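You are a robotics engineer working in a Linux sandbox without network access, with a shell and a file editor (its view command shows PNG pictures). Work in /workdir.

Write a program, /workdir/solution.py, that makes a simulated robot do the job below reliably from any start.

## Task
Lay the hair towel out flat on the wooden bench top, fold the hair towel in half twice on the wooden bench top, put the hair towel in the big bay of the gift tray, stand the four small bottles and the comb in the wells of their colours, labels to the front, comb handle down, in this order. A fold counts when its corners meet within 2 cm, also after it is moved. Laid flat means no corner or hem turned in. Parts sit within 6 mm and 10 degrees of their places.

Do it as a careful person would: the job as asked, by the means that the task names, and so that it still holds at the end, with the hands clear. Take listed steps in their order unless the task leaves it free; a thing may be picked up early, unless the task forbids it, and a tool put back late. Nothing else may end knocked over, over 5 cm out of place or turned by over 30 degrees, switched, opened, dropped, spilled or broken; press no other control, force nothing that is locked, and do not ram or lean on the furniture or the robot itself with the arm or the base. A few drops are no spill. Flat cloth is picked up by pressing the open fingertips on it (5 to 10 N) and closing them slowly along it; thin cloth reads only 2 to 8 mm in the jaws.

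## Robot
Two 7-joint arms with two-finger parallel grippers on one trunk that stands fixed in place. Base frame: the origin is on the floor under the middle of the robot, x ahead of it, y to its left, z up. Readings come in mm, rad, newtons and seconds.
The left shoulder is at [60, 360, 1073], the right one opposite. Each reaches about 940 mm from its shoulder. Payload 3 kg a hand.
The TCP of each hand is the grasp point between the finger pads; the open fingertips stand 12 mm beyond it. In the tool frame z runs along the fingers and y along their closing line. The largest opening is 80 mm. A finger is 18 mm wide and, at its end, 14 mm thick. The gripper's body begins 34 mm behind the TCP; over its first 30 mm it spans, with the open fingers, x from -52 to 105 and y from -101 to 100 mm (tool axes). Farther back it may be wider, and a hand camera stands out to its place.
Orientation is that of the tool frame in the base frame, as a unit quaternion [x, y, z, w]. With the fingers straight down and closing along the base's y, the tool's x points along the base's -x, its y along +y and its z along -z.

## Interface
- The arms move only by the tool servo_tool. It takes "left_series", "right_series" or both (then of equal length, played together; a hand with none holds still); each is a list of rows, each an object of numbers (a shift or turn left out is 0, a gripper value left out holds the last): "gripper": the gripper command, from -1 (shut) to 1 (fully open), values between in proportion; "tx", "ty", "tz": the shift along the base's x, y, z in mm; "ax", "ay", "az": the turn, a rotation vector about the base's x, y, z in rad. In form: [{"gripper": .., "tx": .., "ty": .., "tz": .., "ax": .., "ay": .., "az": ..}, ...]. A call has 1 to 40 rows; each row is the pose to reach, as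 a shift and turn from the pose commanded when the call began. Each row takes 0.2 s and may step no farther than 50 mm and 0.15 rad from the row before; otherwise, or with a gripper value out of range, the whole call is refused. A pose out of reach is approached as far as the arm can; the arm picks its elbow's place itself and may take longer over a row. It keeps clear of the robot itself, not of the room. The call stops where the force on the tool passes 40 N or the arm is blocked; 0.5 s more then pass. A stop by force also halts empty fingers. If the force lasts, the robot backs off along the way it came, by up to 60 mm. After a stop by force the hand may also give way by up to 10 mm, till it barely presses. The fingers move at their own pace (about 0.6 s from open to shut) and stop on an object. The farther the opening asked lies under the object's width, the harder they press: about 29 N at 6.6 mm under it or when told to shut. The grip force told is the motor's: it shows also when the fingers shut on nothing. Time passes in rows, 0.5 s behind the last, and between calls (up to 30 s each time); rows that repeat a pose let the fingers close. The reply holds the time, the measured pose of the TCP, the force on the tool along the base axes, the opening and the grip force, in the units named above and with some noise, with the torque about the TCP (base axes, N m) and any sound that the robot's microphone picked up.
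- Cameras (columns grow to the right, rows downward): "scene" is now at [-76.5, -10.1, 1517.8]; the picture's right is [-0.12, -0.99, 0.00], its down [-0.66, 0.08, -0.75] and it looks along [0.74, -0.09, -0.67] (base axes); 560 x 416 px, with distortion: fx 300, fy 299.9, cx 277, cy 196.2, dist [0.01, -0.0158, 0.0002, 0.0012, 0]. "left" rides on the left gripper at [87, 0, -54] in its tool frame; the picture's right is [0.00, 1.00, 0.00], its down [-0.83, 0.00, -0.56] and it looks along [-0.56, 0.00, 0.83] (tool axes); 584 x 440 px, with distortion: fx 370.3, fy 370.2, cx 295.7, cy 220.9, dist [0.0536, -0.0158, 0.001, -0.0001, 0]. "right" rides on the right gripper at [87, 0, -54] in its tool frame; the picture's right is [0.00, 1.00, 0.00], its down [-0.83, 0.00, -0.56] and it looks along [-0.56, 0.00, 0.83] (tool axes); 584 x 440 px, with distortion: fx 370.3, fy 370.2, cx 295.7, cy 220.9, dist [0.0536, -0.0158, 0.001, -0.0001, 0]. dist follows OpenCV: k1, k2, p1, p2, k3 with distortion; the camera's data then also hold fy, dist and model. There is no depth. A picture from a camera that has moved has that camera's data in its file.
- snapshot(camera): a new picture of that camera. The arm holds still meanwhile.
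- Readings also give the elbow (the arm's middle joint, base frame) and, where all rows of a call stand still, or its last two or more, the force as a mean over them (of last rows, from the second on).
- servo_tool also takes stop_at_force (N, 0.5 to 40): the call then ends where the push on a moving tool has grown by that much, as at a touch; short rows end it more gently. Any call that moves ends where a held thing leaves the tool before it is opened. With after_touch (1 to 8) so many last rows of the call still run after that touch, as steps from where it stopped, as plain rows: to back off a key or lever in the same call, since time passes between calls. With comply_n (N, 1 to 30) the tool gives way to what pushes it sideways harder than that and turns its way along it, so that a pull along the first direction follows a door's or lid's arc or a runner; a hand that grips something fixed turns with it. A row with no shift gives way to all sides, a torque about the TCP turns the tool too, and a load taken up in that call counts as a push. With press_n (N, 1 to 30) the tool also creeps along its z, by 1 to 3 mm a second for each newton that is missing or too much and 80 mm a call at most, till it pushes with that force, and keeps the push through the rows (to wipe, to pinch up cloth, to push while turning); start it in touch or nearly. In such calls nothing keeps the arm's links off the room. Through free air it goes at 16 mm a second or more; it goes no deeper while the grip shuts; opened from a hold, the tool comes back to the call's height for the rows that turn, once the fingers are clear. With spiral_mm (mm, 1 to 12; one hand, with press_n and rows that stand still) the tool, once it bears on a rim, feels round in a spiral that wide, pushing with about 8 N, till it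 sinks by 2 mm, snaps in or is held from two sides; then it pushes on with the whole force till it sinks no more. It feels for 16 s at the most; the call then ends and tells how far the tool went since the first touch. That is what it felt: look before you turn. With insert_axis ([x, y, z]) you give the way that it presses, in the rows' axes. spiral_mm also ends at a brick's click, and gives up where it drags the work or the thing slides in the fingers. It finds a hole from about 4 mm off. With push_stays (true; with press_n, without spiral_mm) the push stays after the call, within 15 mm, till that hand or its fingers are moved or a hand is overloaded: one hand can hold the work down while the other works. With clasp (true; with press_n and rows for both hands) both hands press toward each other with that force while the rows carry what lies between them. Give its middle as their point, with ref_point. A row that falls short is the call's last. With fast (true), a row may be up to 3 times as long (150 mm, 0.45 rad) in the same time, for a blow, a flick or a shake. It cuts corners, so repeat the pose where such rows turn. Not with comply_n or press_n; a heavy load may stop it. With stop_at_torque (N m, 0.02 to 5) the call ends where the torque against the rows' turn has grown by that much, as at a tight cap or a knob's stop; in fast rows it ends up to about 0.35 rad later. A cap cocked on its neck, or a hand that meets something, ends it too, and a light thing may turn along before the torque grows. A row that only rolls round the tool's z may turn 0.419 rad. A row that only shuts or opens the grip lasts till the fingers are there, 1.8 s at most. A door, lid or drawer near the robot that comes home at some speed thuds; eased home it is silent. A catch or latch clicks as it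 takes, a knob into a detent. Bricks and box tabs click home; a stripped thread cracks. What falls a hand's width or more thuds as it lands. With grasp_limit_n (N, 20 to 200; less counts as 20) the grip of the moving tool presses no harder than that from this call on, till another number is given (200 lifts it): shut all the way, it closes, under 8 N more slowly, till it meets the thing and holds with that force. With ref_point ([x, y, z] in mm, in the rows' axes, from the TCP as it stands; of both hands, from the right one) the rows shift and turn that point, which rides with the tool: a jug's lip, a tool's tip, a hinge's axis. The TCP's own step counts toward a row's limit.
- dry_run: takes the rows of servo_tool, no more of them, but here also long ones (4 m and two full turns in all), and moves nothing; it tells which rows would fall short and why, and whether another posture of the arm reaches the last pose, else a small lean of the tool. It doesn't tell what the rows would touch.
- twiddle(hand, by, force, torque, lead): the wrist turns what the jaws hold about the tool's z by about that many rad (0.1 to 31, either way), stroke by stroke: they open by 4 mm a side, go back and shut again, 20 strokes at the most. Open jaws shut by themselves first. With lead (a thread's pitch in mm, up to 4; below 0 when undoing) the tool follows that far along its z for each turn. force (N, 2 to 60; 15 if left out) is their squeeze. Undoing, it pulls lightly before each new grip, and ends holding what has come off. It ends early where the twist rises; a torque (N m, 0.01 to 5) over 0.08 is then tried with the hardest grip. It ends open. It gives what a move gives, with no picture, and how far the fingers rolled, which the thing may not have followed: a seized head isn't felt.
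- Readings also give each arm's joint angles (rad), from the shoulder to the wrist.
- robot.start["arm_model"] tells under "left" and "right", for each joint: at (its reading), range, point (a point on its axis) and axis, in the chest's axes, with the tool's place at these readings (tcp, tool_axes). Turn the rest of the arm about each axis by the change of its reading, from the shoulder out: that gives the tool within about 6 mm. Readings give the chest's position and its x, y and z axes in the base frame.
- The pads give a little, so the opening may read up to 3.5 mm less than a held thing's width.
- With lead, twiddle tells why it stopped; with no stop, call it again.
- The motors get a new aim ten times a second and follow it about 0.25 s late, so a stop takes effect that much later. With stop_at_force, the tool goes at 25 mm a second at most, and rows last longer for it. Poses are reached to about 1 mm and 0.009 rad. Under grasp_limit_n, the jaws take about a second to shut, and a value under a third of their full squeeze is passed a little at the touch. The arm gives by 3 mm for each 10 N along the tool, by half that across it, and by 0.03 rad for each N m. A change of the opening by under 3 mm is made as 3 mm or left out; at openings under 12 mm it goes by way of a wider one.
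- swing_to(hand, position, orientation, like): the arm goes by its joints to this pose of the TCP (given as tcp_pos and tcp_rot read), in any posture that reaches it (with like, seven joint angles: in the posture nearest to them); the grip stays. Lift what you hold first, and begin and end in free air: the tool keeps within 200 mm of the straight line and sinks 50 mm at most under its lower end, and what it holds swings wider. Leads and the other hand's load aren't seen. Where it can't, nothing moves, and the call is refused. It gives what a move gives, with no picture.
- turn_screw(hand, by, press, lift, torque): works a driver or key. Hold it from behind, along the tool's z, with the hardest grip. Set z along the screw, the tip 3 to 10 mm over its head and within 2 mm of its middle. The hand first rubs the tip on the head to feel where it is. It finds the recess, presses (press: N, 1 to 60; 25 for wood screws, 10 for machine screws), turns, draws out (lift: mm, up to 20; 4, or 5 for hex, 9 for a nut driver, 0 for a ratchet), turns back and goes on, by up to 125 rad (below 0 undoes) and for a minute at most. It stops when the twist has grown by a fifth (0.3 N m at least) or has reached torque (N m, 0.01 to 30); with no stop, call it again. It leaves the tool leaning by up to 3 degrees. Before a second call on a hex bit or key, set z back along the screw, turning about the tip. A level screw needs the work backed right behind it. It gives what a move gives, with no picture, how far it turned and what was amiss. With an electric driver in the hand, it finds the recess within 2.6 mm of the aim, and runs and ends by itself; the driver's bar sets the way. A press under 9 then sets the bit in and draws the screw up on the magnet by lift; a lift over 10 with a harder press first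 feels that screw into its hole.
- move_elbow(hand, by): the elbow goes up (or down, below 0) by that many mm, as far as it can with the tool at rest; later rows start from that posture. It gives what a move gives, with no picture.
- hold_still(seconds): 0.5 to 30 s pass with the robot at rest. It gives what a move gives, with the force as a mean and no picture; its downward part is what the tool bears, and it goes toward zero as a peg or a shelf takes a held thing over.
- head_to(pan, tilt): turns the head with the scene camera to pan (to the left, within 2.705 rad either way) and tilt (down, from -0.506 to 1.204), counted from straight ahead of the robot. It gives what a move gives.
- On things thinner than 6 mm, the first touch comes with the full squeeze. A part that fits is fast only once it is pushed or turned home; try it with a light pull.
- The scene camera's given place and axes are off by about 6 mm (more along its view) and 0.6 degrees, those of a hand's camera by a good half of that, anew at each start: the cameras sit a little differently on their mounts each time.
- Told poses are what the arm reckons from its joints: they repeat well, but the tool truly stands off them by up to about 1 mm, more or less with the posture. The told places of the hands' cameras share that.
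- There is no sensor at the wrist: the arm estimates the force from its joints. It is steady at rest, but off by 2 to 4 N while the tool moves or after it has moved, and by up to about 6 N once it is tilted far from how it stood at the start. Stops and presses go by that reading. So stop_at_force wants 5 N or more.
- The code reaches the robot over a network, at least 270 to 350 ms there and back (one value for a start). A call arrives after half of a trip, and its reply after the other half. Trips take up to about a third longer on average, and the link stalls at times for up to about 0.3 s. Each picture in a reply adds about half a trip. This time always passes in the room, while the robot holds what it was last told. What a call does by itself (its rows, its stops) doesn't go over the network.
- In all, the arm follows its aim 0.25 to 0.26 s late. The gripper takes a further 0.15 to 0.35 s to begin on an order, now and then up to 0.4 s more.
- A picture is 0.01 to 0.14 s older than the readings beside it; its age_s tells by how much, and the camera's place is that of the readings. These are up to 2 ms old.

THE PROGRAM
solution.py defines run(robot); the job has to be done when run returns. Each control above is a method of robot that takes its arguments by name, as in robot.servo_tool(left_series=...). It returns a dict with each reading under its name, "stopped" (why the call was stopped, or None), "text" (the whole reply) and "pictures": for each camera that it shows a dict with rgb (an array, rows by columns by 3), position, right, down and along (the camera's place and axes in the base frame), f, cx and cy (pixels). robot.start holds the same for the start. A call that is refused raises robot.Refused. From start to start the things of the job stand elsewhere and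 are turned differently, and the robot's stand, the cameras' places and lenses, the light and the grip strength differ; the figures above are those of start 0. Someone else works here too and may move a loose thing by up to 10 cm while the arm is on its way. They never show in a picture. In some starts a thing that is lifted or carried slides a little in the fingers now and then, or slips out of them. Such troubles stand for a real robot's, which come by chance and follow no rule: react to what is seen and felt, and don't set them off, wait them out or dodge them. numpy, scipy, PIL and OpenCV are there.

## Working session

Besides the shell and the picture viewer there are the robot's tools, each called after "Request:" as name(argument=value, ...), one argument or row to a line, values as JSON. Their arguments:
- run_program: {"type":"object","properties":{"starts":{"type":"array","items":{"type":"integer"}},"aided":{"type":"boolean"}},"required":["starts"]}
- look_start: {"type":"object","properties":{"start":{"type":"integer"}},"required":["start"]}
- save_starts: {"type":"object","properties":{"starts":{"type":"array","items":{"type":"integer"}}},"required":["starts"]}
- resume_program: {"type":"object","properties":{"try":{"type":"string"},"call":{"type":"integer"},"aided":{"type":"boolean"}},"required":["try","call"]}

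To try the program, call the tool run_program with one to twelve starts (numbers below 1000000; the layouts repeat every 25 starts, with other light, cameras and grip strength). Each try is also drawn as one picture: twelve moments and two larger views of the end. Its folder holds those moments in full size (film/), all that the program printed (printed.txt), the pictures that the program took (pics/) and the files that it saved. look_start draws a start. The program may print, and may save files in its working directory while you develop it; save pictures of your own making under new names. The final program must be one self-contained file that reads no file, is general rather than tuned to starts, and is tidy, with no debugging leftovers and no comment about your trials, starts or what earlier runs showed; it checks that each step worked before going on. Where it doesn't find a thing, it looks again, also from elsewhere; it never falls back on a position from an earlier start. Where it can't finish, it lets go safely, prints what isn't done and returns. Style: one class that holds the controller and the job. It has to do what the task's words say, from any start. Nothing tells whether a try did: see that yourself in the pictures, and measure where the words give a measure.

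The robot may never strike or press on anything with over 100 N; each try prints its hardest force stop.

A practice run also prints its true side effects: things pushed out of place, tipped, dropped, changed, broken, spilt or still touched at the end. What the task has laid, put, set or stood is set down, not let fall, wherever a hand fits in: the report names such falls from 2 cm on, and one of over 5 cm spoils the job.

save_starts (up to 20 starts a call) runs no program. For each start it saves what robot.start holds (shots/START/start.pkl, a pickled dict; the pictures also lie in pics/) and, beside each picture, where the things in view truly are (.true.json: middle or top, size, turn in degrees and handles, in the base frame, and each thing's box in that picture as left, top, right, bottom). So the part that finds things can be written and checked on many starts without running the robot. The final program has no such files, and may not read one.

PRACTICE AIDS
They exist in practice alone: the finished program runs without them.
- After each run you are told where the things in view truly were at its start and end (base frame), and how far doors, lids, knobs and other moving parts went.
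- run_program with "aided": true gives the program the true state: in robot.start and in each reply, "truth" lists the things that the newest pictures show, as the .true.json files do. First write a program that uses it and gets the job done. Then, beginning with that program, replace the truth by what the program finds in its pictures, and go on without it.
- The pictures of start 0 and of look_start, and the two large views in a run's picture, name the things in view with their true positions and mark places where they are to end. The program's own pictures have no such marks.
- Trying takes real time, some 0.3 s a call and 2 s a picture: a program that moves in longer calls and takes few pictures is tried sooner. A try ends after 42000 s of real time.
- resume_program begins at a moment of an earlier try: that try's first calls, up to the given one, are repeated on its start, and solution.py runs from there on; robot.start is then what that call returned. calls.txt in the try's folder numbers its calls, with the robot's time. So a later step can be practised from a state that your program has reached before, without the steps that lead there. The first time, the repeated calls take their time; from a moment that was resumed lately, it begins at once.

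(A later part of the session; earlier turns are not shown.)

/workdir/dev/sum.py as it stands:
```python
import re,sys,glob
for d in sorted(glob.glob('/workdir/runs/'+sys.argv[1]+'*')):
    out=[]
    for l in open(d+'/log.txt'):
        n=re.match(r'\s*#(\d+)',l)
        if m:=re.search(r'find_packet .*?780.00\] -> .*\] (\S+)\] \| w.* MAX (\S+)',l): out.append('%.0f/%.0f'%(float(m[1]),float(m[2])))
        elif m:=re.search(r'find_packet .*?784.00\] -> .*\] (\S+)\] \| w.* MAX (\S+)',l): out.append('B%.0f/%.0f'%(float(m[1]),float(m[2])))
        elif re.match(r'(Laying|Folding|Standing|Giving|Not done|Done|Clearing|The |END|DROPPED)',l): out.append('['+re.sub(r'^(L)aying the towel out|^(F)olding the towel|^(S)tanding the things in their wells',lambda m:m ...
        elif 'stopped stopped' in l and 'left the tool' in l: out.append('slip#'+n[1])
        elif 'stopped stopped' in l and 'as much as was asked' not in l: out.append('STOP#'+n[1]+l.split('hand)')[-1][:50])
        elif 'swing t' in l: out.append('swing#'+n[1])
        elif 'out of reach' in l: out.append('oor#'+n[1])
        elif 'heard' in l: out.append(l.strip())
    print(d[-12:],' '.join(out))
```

Request:
run_program(
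  starts=[639,640,641,645,647,649,650,651,652,653,654,655],
  aided=true,
)

```text
start 639: the program ran to its end; ended at 820 s after 416 calls; force stops 0; side effects: none; picture: runs/053_start639/film.png
truly, at the start (base frame, mm): hair towel middle [720.0, 21.0, 810.0], its own corners [[825.0, 66.0, 783.0], [696.0, -3.0, 784.0], [613.0, 92.0, 784.0], [845.0, -1.0, 783.0]], 19% lying open; wooden bench top top [770.0, -250.0, 780.0], turned -90.0 degrees; big bay of the gift tray top [667.0, -340.0, 784.0], turned -90.0 degrees; mini shampoo middle [583.0, -699.0, 833.0], turned 94.0 degrees; mini conditioner middle [628.0, -595.0, 841.0], turned -105.0 degrees; hair oil middle [658.0, -494.0, 829.0], turned -117.0 degrees; hair serum middle [568.0, -615.0, 833.0], turned -90.0 degrees; comb middle [568.0, -559.0, 855.0], turned -90.0 degrees; kit board middle [600.0, -555.0, 795.0], turned -90.0 degrees; gift tray middle [705.0, -340.0, 798.0], turned -90.0 degrees
truly, at the end (base frame, mm): hair towel middle [720.0, 20.0, 809.0], its own corners [[825.0, 66.0, 783.0], [696.0, -3.0, 784.0], [613.0, 92.0, 784.0], [845.0, 1.0, 783.0]], 19% lying open; wooden bench top top [770.0, -250.0, 780.0], turned -90.0 degrees; big bay of the gift tray top [667.0, -340.0, 784.0], turned -90.0 degrees; mini shampoo middle [834.0, -264.0, 837.0], turned -90.0 degrees; mini conditioner middle [833.0, -313.0, 837.0], turned -90.0 degrees; hair oil middle [834.0, -357.0, 825.0], turned -2.0 degrees; hair serum middle [833.0, -391.0, 829.0], turned 178.0 degrees; comb middle [838.0, -426.0, 852.0], turned 0.0 degrees; kit board middle [601.0, -555.0, 795.0], turned -90.0 degrees
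truly, parts that move: flip lid turns from 0 (shut) to 165 (open) degrees: 0 at the start, 0 to 0 on the way, 0 at the end; flip lid turns from 0 (shut) to 165 (open) degrees: 0 at the start, 0 to 0 on the way, 0 at the end; flip lid turns from 0 (shut) to 165 (open) degrees: 0 at the start, 0 to 0 on the way, 0 at the end; flip lid turns from 0 (shut) to 165 (open) degrees: 0 at the start, 0 to 0 on the way, 0 at the end; flip lid turns from 0 (shut) to 165 (open) degrees: 0 at the start, 0 to 0 on the way, 0 at the end; flip lid turns from 0 (shut) to 165 (open) degrees: 0 at the start, 0 to 0 on the way, 0 at the end

start 640: the program crashed; ended at 286 s after 146 calls; force stops 0; side effects: none; picture: runs/053_start640/film.png
truly, at the start (base frame, mm): hair towel middle [699.0, 66.0, 808.0], its own corners [[813.0, 77.0, 783.0], [681.0, 40.0, 783.0], [641.0, 178.0, 783.0], [701.0, -11.0, 784.0]], 20% lying open; wooden bench top top [770.0, -150.0, 780.0], turned -90.0 degrees; big bay of the gift tray top [667.0, -240.0, 784.0], turned -90.0 degrees; mini shampoo middle [621.0, -594.0, 833.0], turned -147.0 degrees; mini conditioner middle [628.0, -495.0, 841.0], turned -105.0 degrees; hair oil middle [722.0, -413.0, 821.0], turned 44.0 degrees; hair serum middle [568.0, -515.0, 833.0], turned -90.0 degrees; comb middle [568.0, -459.0, 855.0], turned -90.0 degrees; kit board middle [600.0, -455.0, 795.0], turned -90.0 degrees; gift tray middle [705.0, -240.0, 798.0], turned -90.0 degrees
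truly, at the end (base frame, mm): hair towel middle [699.0, 66.0, 808.0], its own corners [[813.0, 77.0, 783.0], [681.0, 40.0, 783.0], [641.0, 178.0, 783.0], [701.0, -11.0, 784.0]], 20% lying open; wooden bench top top [770.0, -150.0, 780.0], turned -90.0 degrees; big bay of the gift tray top [667.0, -239.0, 784.0], turned -90.0 degrees; mini shampoo middle [834.0, -163.0, 837.0], turned -90.0 degrees; mini conditioner middle [834.0, -212.0, 837.0], turned -90.0 degrees; hair oil middle [834.0, -256.0, 825.0], turned 3.0 degrees; hair serum middle [833.0, -290.0, 829.0], turned -179.0 degrees; comb middle [721.0, -428.0, 787.0], turned 75.0 degrees; kit board middle [600.0, -455.0, 795.0], turned -90.0 degrees; gift tray middle [705.0, -239.0, 798.0], turned -90.0 degrees
truly, parts that move: flip lid turns from 0 (shut) to 165 (open) degrees: 0 at the start, 0 to 0 on the way, 0 at the end
Traceback (most recent call last):
  File "solution.py", line 1817, in stand_items
    self.transfer(transfer, loose[item], self.obstacles(item, loose))
    ~~~~~~~~~~~~~^^^^^^^^^^^^^^^^^^^^^^^^^^^^^^^^^^^^^^^^^^^^^^^^^^^^
  File "solution.py", line 1930, in g
    r=f(s,*a,**k); return r
  File "solution.py", line 1731, in transfer
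    self.go({'right': part}, step=35., rest=1)
    ~~~~~~~^^^^^^^^^^^^^^^^^^^^^^^^^^^^^^^^^^^
  File "solution.py", line 974, in go
    raise Setback(stopped)
<run_path>.Setback: stopped in row 5 (right hand): the held thing left the tool; the commanded pose is now the measured one

During handling of the above exception, another exception occurred:

Traceback (most recent call last):
  File "solution.py", line 1983, in run
    j.stand_items(); print('END',j.n,[i.name for i in ITEMS if i not in j.settled],j.tr(COMB))
    ~~~~~~~~~~~~~^^
  File "solution.py", line 1825, in stand_items
    self.withdraw()
    ~~~~~~~~~~~~~^^
  File "solution.py", line 1835, in withdraw
    self.move({'right': way_down(self.here(), CLEAR + 50)[-2::-1]}, step=30.)
    ~~~~~~~~~^^^^^^^^^^^^^^^^^^^^^^^^^^^^^^^^^^^^^^^^^^^^^^^^^^^^^^^^^^^^^^^^
  File "solution.py", line 946, in move
    return self.play(rows + rows[-1:] * rest, **options)
           ~~~~~~~~~^^^^^^^^^^^^^^^^^^^^^^^^^^^^^^^^^^^^
  File "solution.py", line 1964, in play
    raise Setback('dropped for practice')
<run_path>.Setback: dropped for practice

start 641: the program ran to its end; ended at 1018 s after 508 calls; force stops 0; side effects: none; picture: runs/053_start641/film.png
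truly, at the start (base frame, mm): hair towel middle [608.0, 13.0, 807.0], its own corners [[725.0, 25.0, 783.0], [593.0, -13.0, 783.0], [544.0, 126.0, 783.0], [613.0, -69.0, 783.0]], 21% lying open; wooden bench top top [770.0, -250.0, 780.0], turned -90.0 degrees; big bay of the gift tray top [667.0, -340.0, 784.0], turned -90.0 degrees; mini shampoo middle [530.0, -692.0, 833.0], turned -96.0 degrees; mini conditioner middle [628.0, -595.0, 841.0], turned -105.0 degrees; hair oil middle [706.0, -656.0, 821.0], turned 38.0 degrees; hair serum middle [568.0, -615.0, 833.0], turned -90.0 degrees; comb middle [568.0, -559.0, 855.0], turned -90.0 degrees
truly, at the end (base frame, mm): hair towel middle [607.0, 10.0, 804.0], its own corners [[725.0, 25.0, 783.0], [593.0, -11.0, 783.0], [537.0, 129.0, 786.0], [618.0, -91.0, 783.0]], 22% lying open; wooden bench top top [770.0, -250.0, 780.0], turned -90.0 degrees; big bay of the gift tray top [667.0, -337.0, 784.0], turned -90.0 degrees; mini shampoo middle [833.0, -262.0, 837.0], turned -92.0 degrees; mini conditioner middle [833.0, -310.0, 837.0], turned -90.0 degrees; hair oil middle [833.0, -354.0, 825.0], turned -177.0 degrees; hair serum middle [832.0, -389.0, 829.0], turned 179.0 degrees; comb middle [837.0, -423.0, 852.0], turned 0.0 degrees; kit board middle [600.0, -555.0, 795.0], turned -90.0 degrees
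truly, parts that move: flip lid turns from 0 (shut) to 165 (open) degrees: 0 at the start, 0 to 0 on the way, 0 at the end; flip lid turns from 0 (shut) to 165 (open) degrees: 0 at the start, 0 to 0 on the way, 0 at the end; flip lid turns from 0 (shut) to 165 (open) degrees: 0 at the start, 0 to 0 on the way, 0 at the end; flip lid turns from 0 (shut) to 165 (open) degrees: 0 at the start, 0 to 0 on the way, 0 at the end; flip lid turns from 0 (shut) to 165 (open) degrees: 0 at the start, 0 to 0 on the way, 0 at the end; flip lid turns from 0 (shut) to 165 (open) degrees: 0 at the start, 0 to 0 on the way, 0 at the end

start 645: the program ran to its end; ended at 1072 s after 518 calls; force stops 0; side effects: none; picture: runs/053_start645/film.png
truly, at the start (base frame, mm): hair towel middle [653.0, 89.0, 809.0], its own corners [[763.0, 129.0, 783.0], [631.0, 70.0, 785.0], [559.0, 177.0, 783.0], [672.0, 5.0, 783.0]], 21% lying open; wooden bench top top [770.0, -150.0, 780.0], turned -90.0 degrees; big bay of the gift tray top [667.0, -240.0, 784.0], turned -90.0 degrees; mini shampoo middle [646.0, -390.0, 841.0], turned -140.0 degrees; mini conditioner middle [628.0, -495.0, 841.0], turned -105.0 degrees; hair oil middle [587.0, -391.0, 829.0], turned 60.0 degrees; hair serum middle [568.0, -515.0, 833.0], turned -90.0 degrees; comb middle [568.0, -459.0, 855.0], turned -90.0 degrees; kit board middle [600.0, -455.0, 795.0], turned -90.0 degrees; gift tray middle [705.0, -240.0, 798.0], turned -90.0 degrees
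truly, at the end (base frame, mm): hair towel middle [653.0, 89.0, 807.0], its own corners [[763.0, 129.0, 783.0], [631.0, 70.0, 785.0], [557.0, 177.0, 783.0], [673.0, 3.0, 783.0]], 21% lying open; wooden bench top top [770.0, -150.0, 780.0], turned -90.0 degrees; big bay of the gift tray top [659.0, -264.0, 791.0], turned -82.0 degrees; mini shampoo middle [814.0, -165.0, 838.0], turned -82.0 degrees; mini conditioner middle [821.0, -214.0, 838.0], turned -82.0 degrees; hair oil middle [827.0, -257.0, 827.0], turned -173.0 degrees; hair serum middle [832.0, -292.0, 831.0], turned -173.0 degrees; comb middle [834.0, -327.0, 853.0], turned -173.0 degrees; kit board middle [600.0, -455.0, 795.0], turned -90.0 degrees
truly, parts that move: flip lid turns from 0 (shut) to 165 (open) degrees: 0 at the start, 0 to 0 on the way, 0 at the end; flip lid turns from 0 (shut) to 165 (open) degrees: 0 at the start, 0 to 0 on the way, 0 at the end; flip lid turns from 0 (shut) to 165 (open) degrees: 0 at the start, 0 to 0 on the way, 0 at the end; flip lid turns from 0 (shut) to 165 (open) degrees: 0 at the start, 0 to 0 on the way, 0 at the end

start 647: the program ran to its end; ended at 1039 s after 499 calls; force stops 0; side effects: none; picture: runs/053_start647/film.png
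truly, at the start (base frame, mm): hair towel middle [653.0, 25.0, 808.0], its own corners [[765.0, 58.0, 783.0], [631.0, 9.0, 785.0], [557.0, 118.0, 784.0], [688.0, -64.0, 783.0]], 21% lying open; wooden bench top top [770.0, -250.0, 780.0], turned -90.0 degrees; big bay of the gift tray top [667.0, -340.0, 784.0], turned -90.0 degrees; mini shampoo middle [747.0, -607.0, 833.0], turned -76.0 degrees; mini conditioner middle [628.0, -595.0, 841.0], turned -105.0 degrees; hair oil middle [651.0, -688.0, 794.0], turned 180.0 degrees; hair serum middle [568.0, -615.0, 833.0], turned -90.0 degrees; comb middle [568.0, -559.0, 855.0], turned -90.0 degrees
truly, at the end (base frame, mm): hair towel middle [653.0, 25.0, 808.0], its own corners [[765.0, 58.0, 783.0], [631.0, 9.0, 785.0], [557.0, 118.0, 783.0], [690.0, -68.0, 783.0]], 21% lying open; wooden bench top top [770.0, -250.0, 780.0], turned -90.0 degrees; big bay of the gift tray top [669.0, -338.0, 784.0], turned -89.0 degrees; mini shampoo middle [834.0, -259.0, 837.0], turned -89.0 degrees; mini conditioner middle [835.0, -308.0, 837.0], turned -90.0 degrees; hair oil middle [836.0, -352.0, 825.0], turned 2.0 degrees; hair serum middle [836.0, -387.0, 829.0], turned 178.0 degrees; comb middle [833.0, -423.0, 852.0], turned -179.0 degrees; kit board middle [601.0, -555.0, 795.0], turned -90.0 degrees
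truly, parts that move: top drawer unit drawer slides from 0 (shut) to 455 (open) mm: 0 at the start, 0 to 0 on the way, 0 at the end; flip lid turns from 0 (shut) to 165 (open) degrees: 0 at the start, 0 to 0 on the way, 0 at the end; flip lid turns from 0 (shut) to 165 (open) degrees: 0 at the start, 0 to 0 on the way, 0 at the end; flip lid turns from 0 (shut) to 165 (open) degrees: 0 at the start, 0 to 0 on the way, 0 at the end; flip lid turns from 0 (shut) to 165 (open) degrees: 0 at the start, 0 to 0 on the way, 0 at the end; flip lid turns from 0 (shut) to 165 (open) degrees: 0 at the start, 0 to 0 on the way, 0 at the end

start 649: the program ran to its end; ended at 1392 s after 674 calls; force stops 1, the hardest at 40 N; side effects: none; picture: runs/053_start649/film.png
truly, at the start (base frame, mm): hair towel middle [665.0, 109.0, 808.0], its own corners [[778.0, 129.0, 783.0], [645.0, 93.0, 783.0], [593.0, 217.0, 784.0], [675.0, 31.0, 783.0]], 21% lying open; wooden bench top top [770.0, -150.0, 780.0], turned -90.0 degrees; big bay of the gift tray top [667.0, -240.0, 784.0], turned -90.0 degrees; mini shampoo middle [707.0, -552.0, 833.0], turned 12.0 degrees; mini conditioner middle [628.0, -495.0, 841.0], turned -105.0 degrees; hair oil middle [729.0, -402.0, 821.0], turned -63.0 degrees; hair serum middle [568.0, -515.0, 833.0], turned -90.0 degrees; comb middle [568.0, -459.0, 855.0], turned -90.0 degrees; kit board middle [600.0, -455.0, 795.0], turned -90.0 degrees; gift tray middle [705.0, -240.0, 798.0], turned -90.0 degrees
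truly, at the end (base frame, mm): hair towel middle [664.0, 108.0, 807.0], its own corners [[778.0, 129.0, 783.0], [646.0, 93.0, 783.0], [592.0, 217.0, 784.0], [678.0, 22.0, 783.0]], 21% lying open; wooden bench top top [770.0, -150.0, 780.0], turned -90.0 degrees; big bay of the gift tray top [668.0, -239.0, 784.0], turned -90.0 degrees; mini shampoo middle [833.0, -161.0, 837.0], turned -88.0 degrees; mini conditioner middle [834.0, -210.0, 837.0], turned -90.0 degrees; hair oil middle [834.0, -255.0, 825.0], turned 178.0 degrees; hair serum middle [834.0, -290.0, 829.0], turned -178.0 degrees; comb middle [838.0, -324.0, 852.0], turned 0.0 degrees; kit board middle [600.0, -456.0, 795.0], turned -90.0 degrees
truly, parts that move: flip lid turns from 0 (shut) to 165 (open) degrees: 0 at the start, 0 to 0 on the way, 0 at the end; flip lid turns from 0 (shut) to 165 (open) degrees: 0 at the start, 0 to 0 on the way, 0 at the end; flip lid turns from 0 (shut) to 165 (open) degrees: 0 at the start, 0 to 0 on the way, 0 at the end; flip lid turns from 0 (shut) to 165 (open) degrees: 0 at the start, 0 to 0 on the way, 0 at the end; flip lid turns from 0 (shut) to 165 (open) degrees: 0 at the start, 0 to 0 on the way, 0 at the end

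start 650: the program crashed; ended at 582 s after 296 calls; force stops 0; side effects: none; picture: runs/053_start650/film.png
truly, at the start (base frame, mm): hair towel middle [697.0, -17.0, 808.0], its own corners [[811.0, -5.0, 783.0], [679.0, -41.0, 783.0], [643.0, 95.0, 783.0], [702.0, -101.0, 783.0]], 21% lying open; wooden bench top top [770.0, -250.0, 780.0], turned -90.0 degrees; big bay of the gift tray top [667.0, -340.0, 784.0], turned -90.0 degrees; mini shampoo middle [574.0, -681.0, 833.0], turned 14.0 degrees; mini conditioner middle [628.0, -595.0, 841.0], turned -105.0 degrees; hair oil middle [719.0, -581.0, 821.0], turned 129.0 degrees; hair serum middle [568.0, -615.0, 833.0], turned -90.0 degrees; comb middle [568.0, -559.0, 855.0], turned -90.0 degrees
truly, at the end (base frame, mm): hair towel middle [697.0, -17.0, 808.0], its own corners [[811.0, -5.0, 783.0], [679.0, -41.0, 783.0], [643.0, 95.0, 783.0], [702.0, -99.0, 783.0]], 21% lying open; wooden bench top top [770.0, -250.0, 780.0], turned -90.0 degrees; big bay of the gift tray top [667.0, -339.0, 784.0], turned -90.0 degrees; comb middle [665.0, -113.0, 783.0], turned -93.0 degrees; gift tray middle [705.0, -339.0, 798.0], turned -90.0 degrees
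truly, parts that move: flip lid turns from 0 (shut) to 165 (open) degrees: 0 at the start, 0 to 0 on the way, 0 at the end; flip lid turns from 0 (shut) to 165 (open) degrees: 0 at the start, 0 to 0 on the way, 0 at the end; flip lid turns from 0 (shut) to 165 (open) degrees: 0 at the start, 0 to 0 on the way, 0 at the end; flip lid turns from 0 (shut) to 165 (open) degrees: 0 at the start, 0 to 0 on the way, 0 at the end
Traceback (most recent call last):
  File "solution.py", line 1988, in run
    j.park('right')
    ~~~~~~^^^^^^^^^
  File "solution.py", line 1002, in park
    self.go({hand: [Aim(vec(*self.tcp(hand)[:2], max(self.tcp(hand)[2], 1000.)), gap=80.), self.parking(hand)]
    ~~~~~~~^^^^^^^^^^^^^^^^^^^^^^^^^^^^^^^^^^^^^^^^^^^^^^^^^^^^^^^^^^^^^^^^^^^^^^^^^^^^^^^^^^^^^^^^^^^^^^^^^^^
  File "solution.py", line 974, in go
    raise Setback(stopped)
<run_path>.Setback: the right hand fell short of [ 400. -520. 1120.]

start 651: the program ran to its end; ended at 869 s after 424 calls; force stops 0; side effects: none; picture: runs/053_start651/film.png
truly, at the start (base frame, mm): hair towel middle [718.0, 123.0, 809.0], its own corners [[807.0, 200.0, 783.0], [705.0, 99.0, 784.0], [594.0, 165.0, 783.0], [751.0, 54.0, 784.0]], 20% lying open; wooden bench top top [770.0, -150.0, 780.0], turned -90.0 degrees; big bay of the gift tray top [667.0, -240.0, 784.0], turned -90.0 degrees; mini shampoo middle [754.0, -408.0, 833.0], turned 34.0 degrees; mini conditioner middle [628.0, -495.0, 841.0], turned -105.0 degrees; hair oil middle [564.0, -625.0, 821.0], turned 27.0 degrees; hair serum middle [568.0, -515.0, 833.0], turned -90.0 degrees; comb middle [568.0, -459.0, 855.0], turned -90.0 degrees; kit board middle [600.0, -455.0, 795.0], turned -90.0 degrees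; lab beaker middle [995.0, 225.0, 827.0], turned 180.0 degrees
truly, at the end (base frame, mm): hair towel middle [718.0, 123.0, 809.0], its own corners [[807.0, 200.0, 783.0], [705.0, 99.0, 784.0], [593.0, 165.0, 783.0], [752.0, 54.0, 784.0]], 20% lying open; wooden bench top top [770.0, -150.0, 780.0], turned -90.0 degrees; big bay of the gift tray top [669.0, -240.0, 784.0], turned -90.0 degrees; mini shampoo middle [835.0, -163.0, 837.0], turned -90.0 degrees; mini conditioner middle [835.0, -212.0, 837.0], turned -90.0 degrees; hair oil middle [835.0, -257.0, 825.0], turned 0.0 degrees; hair serum middle [834.0, -292.0, 829.0], turned 180.0 degrees; comb middle [832.0, -326.0, 851.0], turned 179.0 degrees; kit board middle [601.0, -455.0, 795.0], turned -90.0 degrees
truly, parts that move: flip lid turns from 0 (shut) to 165 (open) degrees: 0 at the start, 0 to 0 on the way, 0 at the end; flip lid turns from 0 (shut) to 165 (open) degrees: 0 at the start, 0 to 0 on the way, 0 at the end; flip lid turns from 0 (shut) to 165 (open) degrees: 0 at the start, 0 to 0 on the way, 0 at the end; flip lid turns from 0 (shut) to 165 (open) degrees: 0 at the start, 0 to 0 on the way, 0 at the end; flip lid turns from 0 (shut) to 165 (open) degrees: 0 at the start, 0 to 0 on the way, 0 at the end

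start 652: the program ran to its end; ended at 732 s after 376 calls; force stops 0; side effects: none; picture: runs/053_start652/film.png
truly, at the start (base frame, mm): hair towel middle [710.0, 88.0, 809.0], its own corners [[823.0, 117.0, 783.0], [687.0, 71.0, 784.0], [616.0, 182.0, 784.0], [710.0, 5.0, 783.0]], 20% lying open; wooden bench top top [770.0, -150.0, 780.0], turned -90.0 degrees; big bay of the gift tray top [667.0, -240.0, 784.0], turned -90.0 degrees; mini shampoo middle [696.0, -483.0, 833.0], turned 106.0 degrees; mini conditioner middle [628.0, -495.0, 841.0], turned -105.0 degrees; hair oil middle [697.0, -386.0, 821.0], turned -82.0 degrees; hair serum middle [568.0, -515.0, 833.0], turned -90.0 degrees; comb middle [568.0, -459.0, 855.0], turned -90.0 degrees
truly, at the end (base frame, mm): hair towel middle [710.0, 88.0, 809.0], its own corners [[823.0, 117.0, 783.0], [687.0, 71.0, 784.0], [616.0, 182.0, 784.0], [710.0, 5.0, 783.0]], 20% lying open; wooden bench top top [770.0, -150.0, 780.0], turned -90.0 degrees; big bay of the gift tray top [667.0, -241.0, 784.0], turned -90.0 degrees; mini shampoo middle [834.0, -166.0, 837.0], turned -92.0 degrees; mini conditioner middle [834.0, -214.0, 837.0], turned -90.0 degrees; hair oil middle [833.0, -259.0, 825.0], turned -1.0 degrees; hair serum middle [832.0, -294.0, 829.0], turned 179.0 degrees; comb middle [836.0, -328.0, 852.0], turned 0.0 degrees; kit board middle [599.0, -455.0, 795.0], turned -90.0 degrees
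truly, parts that move: flip lid turns from 0 (shut) to 165 (open) degrees: 0 at the start, 0 to 0 on the way, 0 at the end; flip lid turns from 0 (shut) to 165 (open) degrees: 0 at the start, 0 to 0 on the way, 0 at the end; flip lid turns from 0 (shut) to 165 (open) degrees: 0 at the start, 0 to 0 on the way, 0 at the end; flip lid turns from 0 (shut) to 165 (open) degrees: 0 at the start, 0 to 0 on the way, 0 at the end; flip lid turns from 0 (shut) to 165 (open) degrees: 0 at the start, 0 to 0 on the way, 0 at the end

start 653: the program ran to its end; ended at 792 s after 402 calls; force stops 0; side effects: none; picture: runs/053_start653/film.png
truly, at the start (base frame, mm): hair towel middle [704.0, 199.0, 810.0], its own corners [[798.0, 265.0, 783.0], [688.0, 172.0, 784.0], [593.0, 249.0, 783.0], [826.0, 199.0, 788.0]], 19% lying open; wooden bench top top [770.0, -50.0, 780.0], turned -90.0 degrees; big bay of the gift tray top [667.0, -140.0, 784.0], turned -90.0 degrees; mini shampoo middle [726.0, -377.0, 833.0], turned 123.0 degrees; mini conditioner middle [628.0, -395.0, 841.0], turned -105.0 degrees; hair oil middle [562.0, -492.0, 821.0], turned -17.0 degrees; hair serum middle [568.0, -415.0, 833.0], turned -90.0 degrees; comb middle [568.0, -359.0, 855.0], turned -90.0 degrees; kit board middle [600.0, -355.0, 795.0], turned -90.0 degrees; gift tray middle [705.0, -140.0, 798.0], turned -90.0 degrees
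truly, at the end (base frame, mm): hair towel middle [704.0, 199.0, 808.0], its own corners [[798.0, 265.0, 783.0], [688.0, 172.0, 784.0], [582.0, 247.0, 783.0], [826.0, 199.0, 787.0]], 20% lying open; wooden bench top top [770.0, -50.0, 780.0], turned -90.0 degrees; big bay of the gift tray top [667.0, -140.0, 784.0], turned -90.0 degrees; mini shampoo middle [834.0, -64.0, 837.0], turned -90.0 degrees; mini conditioner middle [834.0, -114.0, 837.0], turned -90.0 degrees; hair oil middle [833.0, -158.0, 825.0], turned -1.0 degrees; hair serum middle [833.0, -192.0, 829.0], turned 175.0 degrees; comb middle [837.0, -227.0, 852.0], turned 0.0 degrees; kit board middle [600.0, -355.0, 795.0], turned -90.0 degrees
truly, parts that move: flip lid turns from 0 (shut) to 165 (open) degrees: 0 at the start, 0 to 0 on the way, 0 at the end; flip lid turns from 0 (shut) to 165 (open) degrees: 0 at the start, 0 to 0 on the way, 0 at the end; flip lid turns from 0 (shut) to 165 (open) degrees: 0 at the start, 0 to 0 on the way, 0 at the end; flip lid turns from 0 (shut) to 165 (open) degrees: 0 at the start, 0 to 0 on the way, 0 at the end

start 654: the program ran to its end; ended at 747 s after 380 calls; force stops 0; side effects: none; picture: runs/053_start654/film.png
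truly, at the start (base frame, mm): hair towel middle [684.0, 83.0, 808.0], its own corners [[792.0, 114.0, 783.0], [657.0, 66.0, 785.0], [588.0, 181.0, 784.0], [809.0, 26.0, 797.0]], 20% lying open; wooden bench top top [770.0, -150.0, 780.0], turned -90.0 degrees; big bay of the gift tray top [667.0, -240.0, 784.0], turned -90.0 degrees; mini shampoo middle [574.0, -400.0, 841.0], turned -165.0 degrees; mini conditioner middle [623.0, -489.0, 841.0], turned -103.0 degrees; hair oil middle [757.0, -491.0, 821.0], turned 128.0 degrees; hair serum middle [564.0, -511.0, 833.0], turned -88.0 degrees; comb middle [562.0, -454.0, 855.0], turned -88.0 degrees
truly, at the end (base frame, mm): hair towel middle [682.0, 80.0, 803.0], its own corners [[792.0, 114.0, 783.0], [656.0, 66.0, 783.0], [585.0, 183.0, 784.0], [805.0, 19.0, 789.0]], 23% lying open; wooden bench top top [770.0, -150.0, 780.0], turned -90.0 degrees; big bay of the gift tray top [668.0, -239.0, 784.0], turned -90.0 degrees; mini shampoo middle [834.0, -163.0, 837.0], turned -91.0 degrees; mini conditioner middle [834.0, -211.0, 837.0], turned -91.0 degrees; hair oil middle [834.0, -256.0, 825.0], turned -1.0 degrees; hair serum middle [834.0, -290.0, 829.0], turned -180.0 degrees; comb middle [831.0, -325.0, 852.0], turned -180.0 degrees; kit board middle [595.0, -450.0, 795.0], turned -88.0 degrees
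truly, parts that move: flip lid turns from 0 (shut) to 165 (open) degrees: 0 at the start, 0 to 0 on the way, 0 at the end; flip lid turns from 0 (shut) to 165 (open) degrees: 0 at the start, 0 to 0 on the way, 0 at the end; flip lid turns from 0 (shut) to 165 (open) degrees: 0 at the start, 0 to 0 on the way, 0 at the end; flip lid turns from 0 (shut) to 165 (open) degrees: 0 at the start, 0 to 0 on the way, 0 at the end; flip lid turns from 0 (shut) to 165 (open) degrees: 0 at the start, 0 to 0 on the way, 0 at the end

start 655: the program ran to its end; ended at 756 s after 374 calls; force stops 0; side effects: none; picture: runs/053_start655/film.png
truly, at the start (base frame, mm): hair towel middle [743.0, 124.0, 808.0], its own corners [[822.0, 197.0, 783.0], [724.0, 89.0, 783.0], [623.0, 180.0, 783.0], [870.0, 157.0, 785.0]], 20% lying open; wooden bench top top [770.0, -150.0, 780.0], turned -90.0 degrees; big bay of the gift tray top [667.0, -240.0, 784.0], turned -90.0 degrees; mini shampoo middle [661.0, -626.0, 833.0], turned -119.0 degrees; mini conditioner middle [628.0, -495.0, 841.0], turned -105.0 degrees; hair oil middle [742.0, -487.0, 821.0], turned 82.0 degrees; hair serum middle [568.0, -515.0, 833.0], turned -90.0 degrees; comb middle [568.0, -459.0, 855.0], turned -90.0 degrees
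truly, at the end (base frame, mm): hair towel middle [743.0, 124.0, 808.0], its own corners [[822.0, 197.0, 783.0], [724.0, 89.0, 783.0], [623.0, 180.0, 783.0], [870.0, 157.0, 785.0]], 20% lying open; wooden bench top top [770.0, -150.0, 780.0], turned -90.0 degrees; big bay of the gift tray top [668.0, -239.0, 784.0], turned -90.0 degrees; mini shampoo middle [834.0, -163.0, 837.0], turned -89.0 degrees; mini conditioner middle [834.0, -211.0, 837.0], turned -90.0 degrees; hair oil middle [834.0, -256.0, 825.0], turned -2.0 degrees; hair serum middle [834.0, -291.0, 829.0], turned -179.0 degrees; comb middle [839.0, -325.0, 852.0], turned 0.0 degrees; kit board middle [600.0, -455.0, 795.0], turned -90.0 degrees
truly, parts that move: flip lid turns from 0 (shut) to 165 (open) degrees: 0 at the start, 0 to 0 on the way, 0 at the end; flip lid turns from 0 (shut) to 165 (open) degrees: 0 at the start, 0 to 0 on the way, 0 at the end; flip lid turns from 0 (shut) to 165 (open) degrees: 0 at the start, 0 to 0 on the way, 0 at the end; flip lid turns from 0 (shut) to 165 (open) degrees: 0 at the start, 0 to 0 on the way, 0 at the end; flip lid turns from 0 (shut) to 165 (open) degrees: 0 at the start, 0 to 0 on the way, 0 at the end
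```

```bash
cd /workdir; python3 dev/sum.py 053 | sed 's/stopped in row . (right hand): the force on the tool changed by as/FORCE/g' | cut -c1-900; grep -n -B3 -A6 "drag" runs/053_*/log.txt | cut -c1-230 | head -120
```

```text
053_start639 [DROPPED at [755.1, -463.8, 940.6]] [S: dropped for practice.] [END 227 [] | T [838.0, -426.0] z784.0 y0.0 t1] [DROPPED at [774.7, -455.0, 940.3]] [END 327 [] | T [837.0, -426.0] z784.0 y0.0 t0] [DROPPED at [717.3, -481.0, 937.9]] [END 415 [] | T [838.0, -426.0] z784.0 y0.0 t1]
053_start640 slip#142 [S: stopped in row 5 (right hand): the held thing left the tool; the co] [DROPPED at [642.1, -414.3, 975.2]]
053_start641 swing#19 [S: the shampoo has slid in the fingers.] [DROPPED at [717.4, -476.9, 938.7]] [S: dropped for practice.] [END 261 [] | T [839.0, -423.0] z784.0 y0.0 t0] [DROPPED at [755.6, -456.7, 940.0]] [END 387 [] | T [838.0, -423.0] z784.0 y0.0 t0] [DROPPED at [699.2, -485.3, 937.7]] slip#420 [S: stopped in row 16 (right hand): the held thing left the tool; the c] [END 507 [] | T [837.0, -423.0] z784.0 y0.0 t1]
053_start645 [S: the shampoo is not where it was.] [S: the shampoo is not where it was.] [DROPPED at [641.7, -415.9, 937.5]] [S: dropped for practice.] [S: the comb is not where it was.] [S: the comb has slid in the fingers.] [S: the fingers missed the comb.] [END 517 ['shampoo', 'conditioner'] | T [834.0, -327.0] z785.0 y-173.0 ]
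053_start647 swing#17 swing#55 [DROPPED at [642.7, -515.3, 937.8]] [S: dropped for practice.] [END 273 [] | T [833.0, -421.0] z784.0 y-179.0 t1] [DROPPED at [724.7, -481.4, 950.5]] [END 377 [] | T [834.0, -422.0] z784.0 y-179.0 t0] [DROPPED at [802.4, -444.2, 952.6]] [S: the right hand fell short of [ 755. -514.  834.].] [END 498 [] | T [833.0, -423.0] z784.0 y-179.0 t1]
053_start649 slip#88 [S: stopped in row 3 (right hand): the held thing left the tool; the co] [DROPPED at [567.3, -450.8, 929.4]] [S: dropped for practice.] [END 240 [] | T [838.0, -324.0] z784.0 y1.0 t0] [DROPPED at [724.8, -378.8, 939.2]] [S: the comb does not go in.] slip#338 [S: stopped in row 3 (right hand): the held thing left the tool; the co] [S: the comb does not go in.] [END 495 [] | T [832.0, -324.0] z784.0 y-179.0 t0] [DROPPED at [766.2, -356.4, 941.2]] [S: the comb is not where it was.] [S: the comb is not where it was.] STOP#565: the force on the tool passed its limit at 40 N ( [S: stopped in row 1 (right hand): the force on the tool passed its lim] [END 673 [] | T [838.0, -324.0] z784.0 y0.0 t0]
053_start650 [DROPPED at [641.7, -514.1, 937.8]] [S: dropped for practice.] [S: the comb is not where it was.] oor#220 [S: the right hand fell short of [ 819. -435.  943.].] oor#227 oor#228 [S: the right hand fell short of [ 584. -551. 1120.].] oor#231 oor#232 [S: the right hand fell short of [ 630. -338. 1124.].] oor#235 oor#236 [S: the right hand fell short of [ 630. -338. 1124.].] oor#239 oor#240 [S: the right hand fell short of [ 630. -338. 1124.].] oor#243 oor#244 [S: the right hand fell short of [ 630. -338. 1124.].] oor#247 oor#248 [S: the right hand fell short of [ 630. -338. 1124.].] oor#251 oor#252 [S: the right hand fell short of [ 630. -338. 1124.].] oor#255 oor#256 [S: the right hand fell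 short of [ 630. -338. 1124.].] oor#259 oor#260 [S: the right hand fell short of [ 630. -338. 1124.].] oor#263 oor#264 [S: the right hand fell short of [ 630. -338. 1124.].] oor#267 oor#268 
053_start651 [DROPPED at [754.2, -361.3, 939.7]] [S: dropped for practice.] [END 253 [] | T [837.0, -326.0] z784.0 y-2.0 t0] [DROPPED at [741.4, -371.0, 941.1]] [END 312 [] | T [837.0, -326.0] z784.0 y0.0 t0] [DROPPED at [742.5, -371.6, 940.1]] [S: the comb is not where it was.] [END 423 [] | T [832.0, -326.0] z784.0 y179.0 t0]
053_start652 swing#17 [DROPPED at [622.2, -424.2, 939.0]] [S: dropped for practice.] [END 198 [] | T [830.0, -325.0] z784.0 y180.0 t0] [DROPPED at [800.5, -342.8, 940.1]] [S: the comb is not where it was.] [S: the comb is not where it was.] swing#291 [END 311 [] | T [830.0, -329.0] z784.0 y180.0 t3] [DROPPED at [691.9, -395.0, 940.0]] [END 375 [] | T [836.0, -328.0] z784.0 y0.0 t0]
053_start653 [DROPPED at [711.6, -285.0, 950.6]] [S: dropped for practice.] oor#191 [S: the right hand fell short of [611.  99. 995.].] swing#195 [END 242 [] | T [837.0, -227.0] z784.0 y1.0 t0] [DROPPED at [689.1, -298.9, 939.0]] [END 334 [] | T [830.0, -228.0] z784.0 y-180.0 t1] [DROPPED at [748.8, -269.3, 940.6]] [END 401 [] | T [837.0, -227.0] z784.0 y0.0 t0]
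053_start654 swing#17 [DROPPED at [619.4, -418.4, 937.7]] [S: dropped for practice.] [END 232 [] | T [838.0, -327.0] z784.0 y0.0 t1] [DROPPED at [741.5, -369.2, 940.0]] [END 320 [] | T [831.0, -324.0] z784.0 y-179.0 t1] [DROPPED at [802.3, -338.0, 938.9]] [END 379 [] | T [831.0, -325.0] z784.0 y-180.0 t1]
053_start655 swing#17 slip#90 [S: stopped in row 3 (right hand): the held thing left the tool; the co] [DROPPED at [642.7, -415.0, 938.9]] [S: dropped for practice.] [END 255 [] | T [832.0, -325.0] z784.0 y-180.0 t0] [DROPPED at [804.7, -343.5, 939.6]] [END 314 [] | T [837.0, -325.0] z784.0 y0.0 t0] [DROPPED at [742.1, -370.2, 939.6]] [END 373 [] | T [839.0, -325.0] z784.0 y0.0 t0]
runs/053_start639/log.txt-97-  search comb [713.2, -499.5, 780.5] [1.0, 0.2, 0.0] -85.26 0.67
runs/053_start639/log.txt-98-  inspect comb [713.4, -499.5, 783.9] [55.7, 13.4, 0.3] -165.08 0.70 0.00 0.00 | T [779.0, -485.0] z780.0 y-76.0 t90
runs/053_start639/log.txt-99-   #250 stopped stopped in row 7 (right hand): the force on the tool changed by as much as was asked; the commanded pose now l
runs/053_start639/log.txt:100:  drag [757.2, -489.0, 799.1] [757.4, -488.8, 798.3] 60.0 [-6.3, -57.3, -0.0] [2.50 -1.50 1.30] | T [779.0, -485.0] z780.0 y-76.0 t90
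runs/053_start639/log.txt:101:  dragged [751.2, -546.5, 798.2] [2.10 2.90 4.80]
runs/053_start639/log.txt-102-  search comb [707.2, -554.0, 780.8] [1.0, 0.2, 0.0] -86.95 0.64
runs/053_start639/log.txt-103-  inspect comb [707.7, -554.1, 784.2] [55.6, 14.0, 0.2] -165.96 0.72 0.00 0.00 | T [774.0, -538.0] z780.0 y-76.0 t90
runs/053_start639/log.txt-104-  inspect comb [707.6, -553.9, 784.1] [55.6, 13.9, 0.2] -165.81 0.72 0.00 0.00 | T [774.0, -538.0] z780.0 y-76.0 t90
runs/053_start639/log.txt-105-PLAN comb 189.96 24.60 [8.7, 3.3, 112.0] [[817.0, -529.9, 793.1] 14.06 [0.2, 0.0] None] [[623.1, -109.7, 791.7] 180.00 [0.0, 0.0] None]
runs/053_start639/log.txt-106-  hover comb [-0.1, -0.4, -0.0] 0.29 0.80 | T [774.0, -538.0] z780.0 y-76.0 t90
runs/053_start639/log.txt-107-  shut 23.90 24.60 22.90 [0.5, -0.2, 0.3]
--
runs/053_start641/log.txt-127-  search comb [715.0, -478.9, 781.5] [1.0, 0.1, 0.0] -95.51 0.66
runs/053_start641/log.txt-128-  inspect comb [715.8, -479.4, 785.0] [56.9, 6.8, -0.2] 8.03 0.70 0.00 0.00 | T [783.0, -476.0] z780.0 y-83.0 t90
runs/053_start641/log.txt-129-   #284 stopped stopped in row 7 (right hand): the force on the tool changed by as much as was asked; the commanded pose now l
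runs/053_start641/log.txt:130:  drag [760.5, -474.0, 799.8] [760.4, -474.0, 798.0] 90.0 [-7.6, -66.3, -0.0] [-0.60 0.00 2.00] | T [783.0, -477.0] z780.0 y-83.0 t90
runs/053_start641/log.txt:131:  dragged [753.0, -539.9, 797.9] [0.20 2.50 4.10]
runs/053_start641/log.txt-132-  search comb [709.0, -538.9, 780.8] [1.0, 0.1, 0.0] -93.42 0.66
runs/053_start641/log.txt-133-  inspect comb [710.0, -539.6, 784.5] [56.9, 6.5, -0.1] 5.42 0.73 0.00 0.00 | T [777.0, -537.0] z780.0 y-84.0 t90
runs/053_start641/log.txt-134-  inspect comb [709.8, -539.6, 784.6] [56.9, 6.4, -0.2] 6.87 0.74 0.00 0.00 | T [777.0, -537.0] z780.0 y-84.0 t90
runs/053_start641/log.txt-135-PLAN comb 193.28 24.60 [9.0, 3.3, 112.0] [[821.5, -530.4, 793.2] 6.41 [-0.2, -0.0] None] [[621.2, -104.5, 792.0] 180.00 [0.0, 0.0] None]
runs/053_start641/log.txt-136-  hover comb [0.7, -0.4, -0.0] 0.40 0.80 | T [777.0, -537.0] z780.0 y-84.0 t90
runs/053_start641/log.txt-137-  shut 23.80 24.60 40.30 [0.9, -0.0, 0.3]
--
runs/053_start647/log.txt-172-  hunt comb [755.4, -492.3, 805.7] [0.2, 1.0, -0.1] 0.62
runs/053_start647/log.txt-173-  inspect comb [746.7, -484.3, 827.0] [19.7, 50.4, -18.9] -105.60 0.20 0.00 0.00 | T [760.0, -420.0] z783.0 y161.0 t111
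runs/053_start647/log.txt-174-   #416 stopped stopped in row 5 (right hand): the force on the tool changed by as much as was asked; the commanded pose now l
runs/053_start647/log.txt:175:  drag [762.1, -444.7, 827.2] [761.9, -444.3, 833.9] 30.0 [-9.7, -98.0, -0.0] [-2.60 -1.20 -0.40] | T [761.0, -414.0] z816.0 y158.0 t90
runs/053_start647/log.txt-176-Standing the things in their wells: the right hand fell short of [ 755. -514.  834.].
runs/053_start647/log.txt-177-  search comb [703.7, -556.0, 780.7] [0.8, 0.6, 0.0] 69.61 0.77
runs/053_start647/log.txt-178-  inspect comb [702.5, -556.7, 784.6] [47.2, 32.4, 0.3] 35.14 0.71 0.00 0.00 | T [757.0, -513.0] z780.0 y125.0 t90
runs/053_start647/log.txt-179-  inspect comb [702.4, -556.8, 784.9] [47.2, 32.4, 0.3] 34.40 0.69 0.00 0.00 | T [757.0, -513.0] z780.0 y125.0 t90
runs/053_start647/log.txt-180-PLAN comb 201.33 18.00 [-8.8, -0.0, 45.1] [[739.5, -531.3, 793.9] 34.46 [0.3, 0.2] None] [[688.8, -109.9, 791.8] 180.00 [0.0, 0.0] None]
runs/053_start647/log.txt-181-  hover comb [0.5, 0.2, 0.0] 0.45 0.90 | T [757.0, -513.0] z780.0 y125.0 t90
--
runs/053_start649/log.txt-182-   #395 twist right servo_tool [0.382, 0.288, -0.988, 1.737, 0.25, 1.255, -1.888] [596.7, -653.6, 1111.6] [208.8, -374.0, 1363.0]
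runs/053_start649/log.txt-183-  inspect comb [722.0, -5.8, 783.7] [-57.2, -3.0, 0.9] -176.40 0.71 0.00 0.00 | T [656.0, -12.0] z780.0 y-87.0 t90
runs/053_start649/log.txt-184-   #402 stopped stopped in row 7 (right hand): the force on the tool changed by as much as was asked; the commanded pose now l
runs/053_start649/log.txt:185:  drag [677.1, -8.1, 799.3] [677.2, -7.4, 797.2] -60.0 [71.6, -25.3, -0.0] [1.20 -1.10 -0.10] | T [656.0, -12.0] z780.0 y-87.0 t90
runs/053_start649/log.txt:186:  dragged [743.1, -30.7, 797.0] [-1.40 -0.40 4.70]
runs/053_start649/log.txt-187-  traysupport 0.54
runs/053_start649/log.txt-188-#412 t870 measure_tray [] -> None | w 80.1 79.6 | 
runs/053_start649/log.txt-189-   #413 twist right servo_tool [0.808, 0.105, -1.124, 1.669, 0.012, 1.676, -0.328] [561.7, -508.7, 1188.9] [161.1, -361.9, 1384.0]
runs/053_start649/log.txt-190-   #415 twist right servo_tool [0.389, 0.29, -0.997, 1.74, 0.255, 1.251, -1.885] [597.4, -653.6, 1111.4] [208.9, -373.0, 1363.1]
runs/053_start649/log.txt-191-  search comb [741.9, -358.9, 811.0] [0.9, 0.3, -0.0] 110.56 0.05
runs/053_start649/log.txt-192-   #417 twist right servo_tool [0.82, 0.105, -1.134, 1.67, 0.012, 1.672, -0.325] [561.8, -508.4, 1188.7] [161.0, -362.1, 1384.0]
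--
runs/053_start649/log.txt-255-#578 t1201 measure_tray [] -> None | w 80.1 80.1 | 
runs/053_start649/log.txt-256-  inspect comb [743.0, -423.5, 782.5] [-53.1, -20.3, 7.4] 21.53 0.42 0.00 0.00 | T [680.0, -445.0] z780.0 y111.0 t85
runs/053_start649/log.txt-257-   #588 stopped stopped in row 7 (right hand): the force on the tool changed by as much as was asked; the commanded pose now l
runs/053_start649/log.txt:258:  drag [701.4, -439.5, 803.3] [701.3, -439.3, 802.5] 90.0 [50.0, -3.3, -0.0] [1.40 -0.10 0.50] | T [680.0, -445.0] z780.0 y111.0 t85
runs/053_start649/log.txt:259:  dragged [751.0, -443.1, 800.0] [-1.80 -0.20 4.50]
runs/053_start649/log.txt-260-  traysupport 0.54
runs/053_start649/log.txt-261-#598 t1246 measure_tray [] -> None | w 80.1 80.1 | 
runs/053_start649/log.txt-262-  search comb [790.7, -426.4, 782.5] [-0.9, -0.4, -0.1] -81.94 0.56
runs/053_start649/log.txt-263-  inspect comb [790.4, -426.6, 783.3] [-53.6, -20.2, 1.1] 20.62 0.58 0.00 0.00 | T [727.0, -447.0] z780.0 y111.0 t90
runs/053_start649/log.txt-264-  inspect comb [790.3, -426.5, 782.7] [-53.6, -20.2, 1.1] 20.67 0.57 0.00 0.00 | T [727.0, -447.0] z780.0 y111.0 t90
runs/053_start649/log.txt-265-PLAN comb 187.98 24.60 [7.4, 3.3, 112.1] [[684.4, -463.0, 792.2] 20.70 [-1.0, -0.4] None] [[618.9, -7.4, 790.4] 0.00 [0.0, 0.0] None]
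--
runs/053_start651/log.txt-70-  search comb [710.0, -397.3, 782.3] [1.0, 0.2, 0.0] -90.41 0.68
runs/053_start651/log.txt-71-  inspect comb [711.1, -396.7, 784.2] [56.1, 11.8, 0.2] -168.79 0.73 0.00 0.00 | T [778.0, -386.0] z780.0 y-78.0 t90
runs/053_start651/log.txt-72-   #168 stopped stopped in row 7 (right hand): the force on the tool changed by as much as was asked; the commanded pose now l
runs/053_start651/log.txt:73:  drag [755.2, -387.5, 799.3] [755.0, -387.0, 798.2] 0.0 [-5.1, -55.9, -0.0] [-1.50 -1.60 -0.80] | T [778.0, -386.0] z780.0 y-78.0 t90
runs/053_start651/log.txt:74:  dragged [750.7, -443.0, 798.2] [-0.40 1.10 5.90]
runs/053_start651/log.txt-75-  traysupport 0.60
runs/053_start651/log.txt-76-#178 t377 measure_tray [] -> None | w 79.9 79.7 | 
runs/053_start651/log.txt-77-  search comb [706.3, -449.2, 782.9] [1.0, 0.2, 0.0] -86.63 0.72
runs/053_start651/log.txt-78-  inspect comb [707.7, -448.9, 783.9] [56.1, 11.8, 0.1] -168.99 0.75 0.00 0.00 | T [774.0, -438.0] z780.0 y-78.0 t90
runs/053_start651/log.txt-79-  inspect comb [707.5, -448.9, 784.2] [56.1, 11.8, 0.1] -168.23 0.75 0.00 0.00 | T [774.0, -438.0] z780.0 y-78.0 t90
runs/053_start651/log.txt-80-PLAN comb 189.59 24.60 [8.9, 3.3, 112.0] [[817.8, -429.1, 793.2] 11.86 [0.0, 0.0] None] [[622.5, -6.7, 791.9] 180.00 [0.0, 0.0] None]
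```

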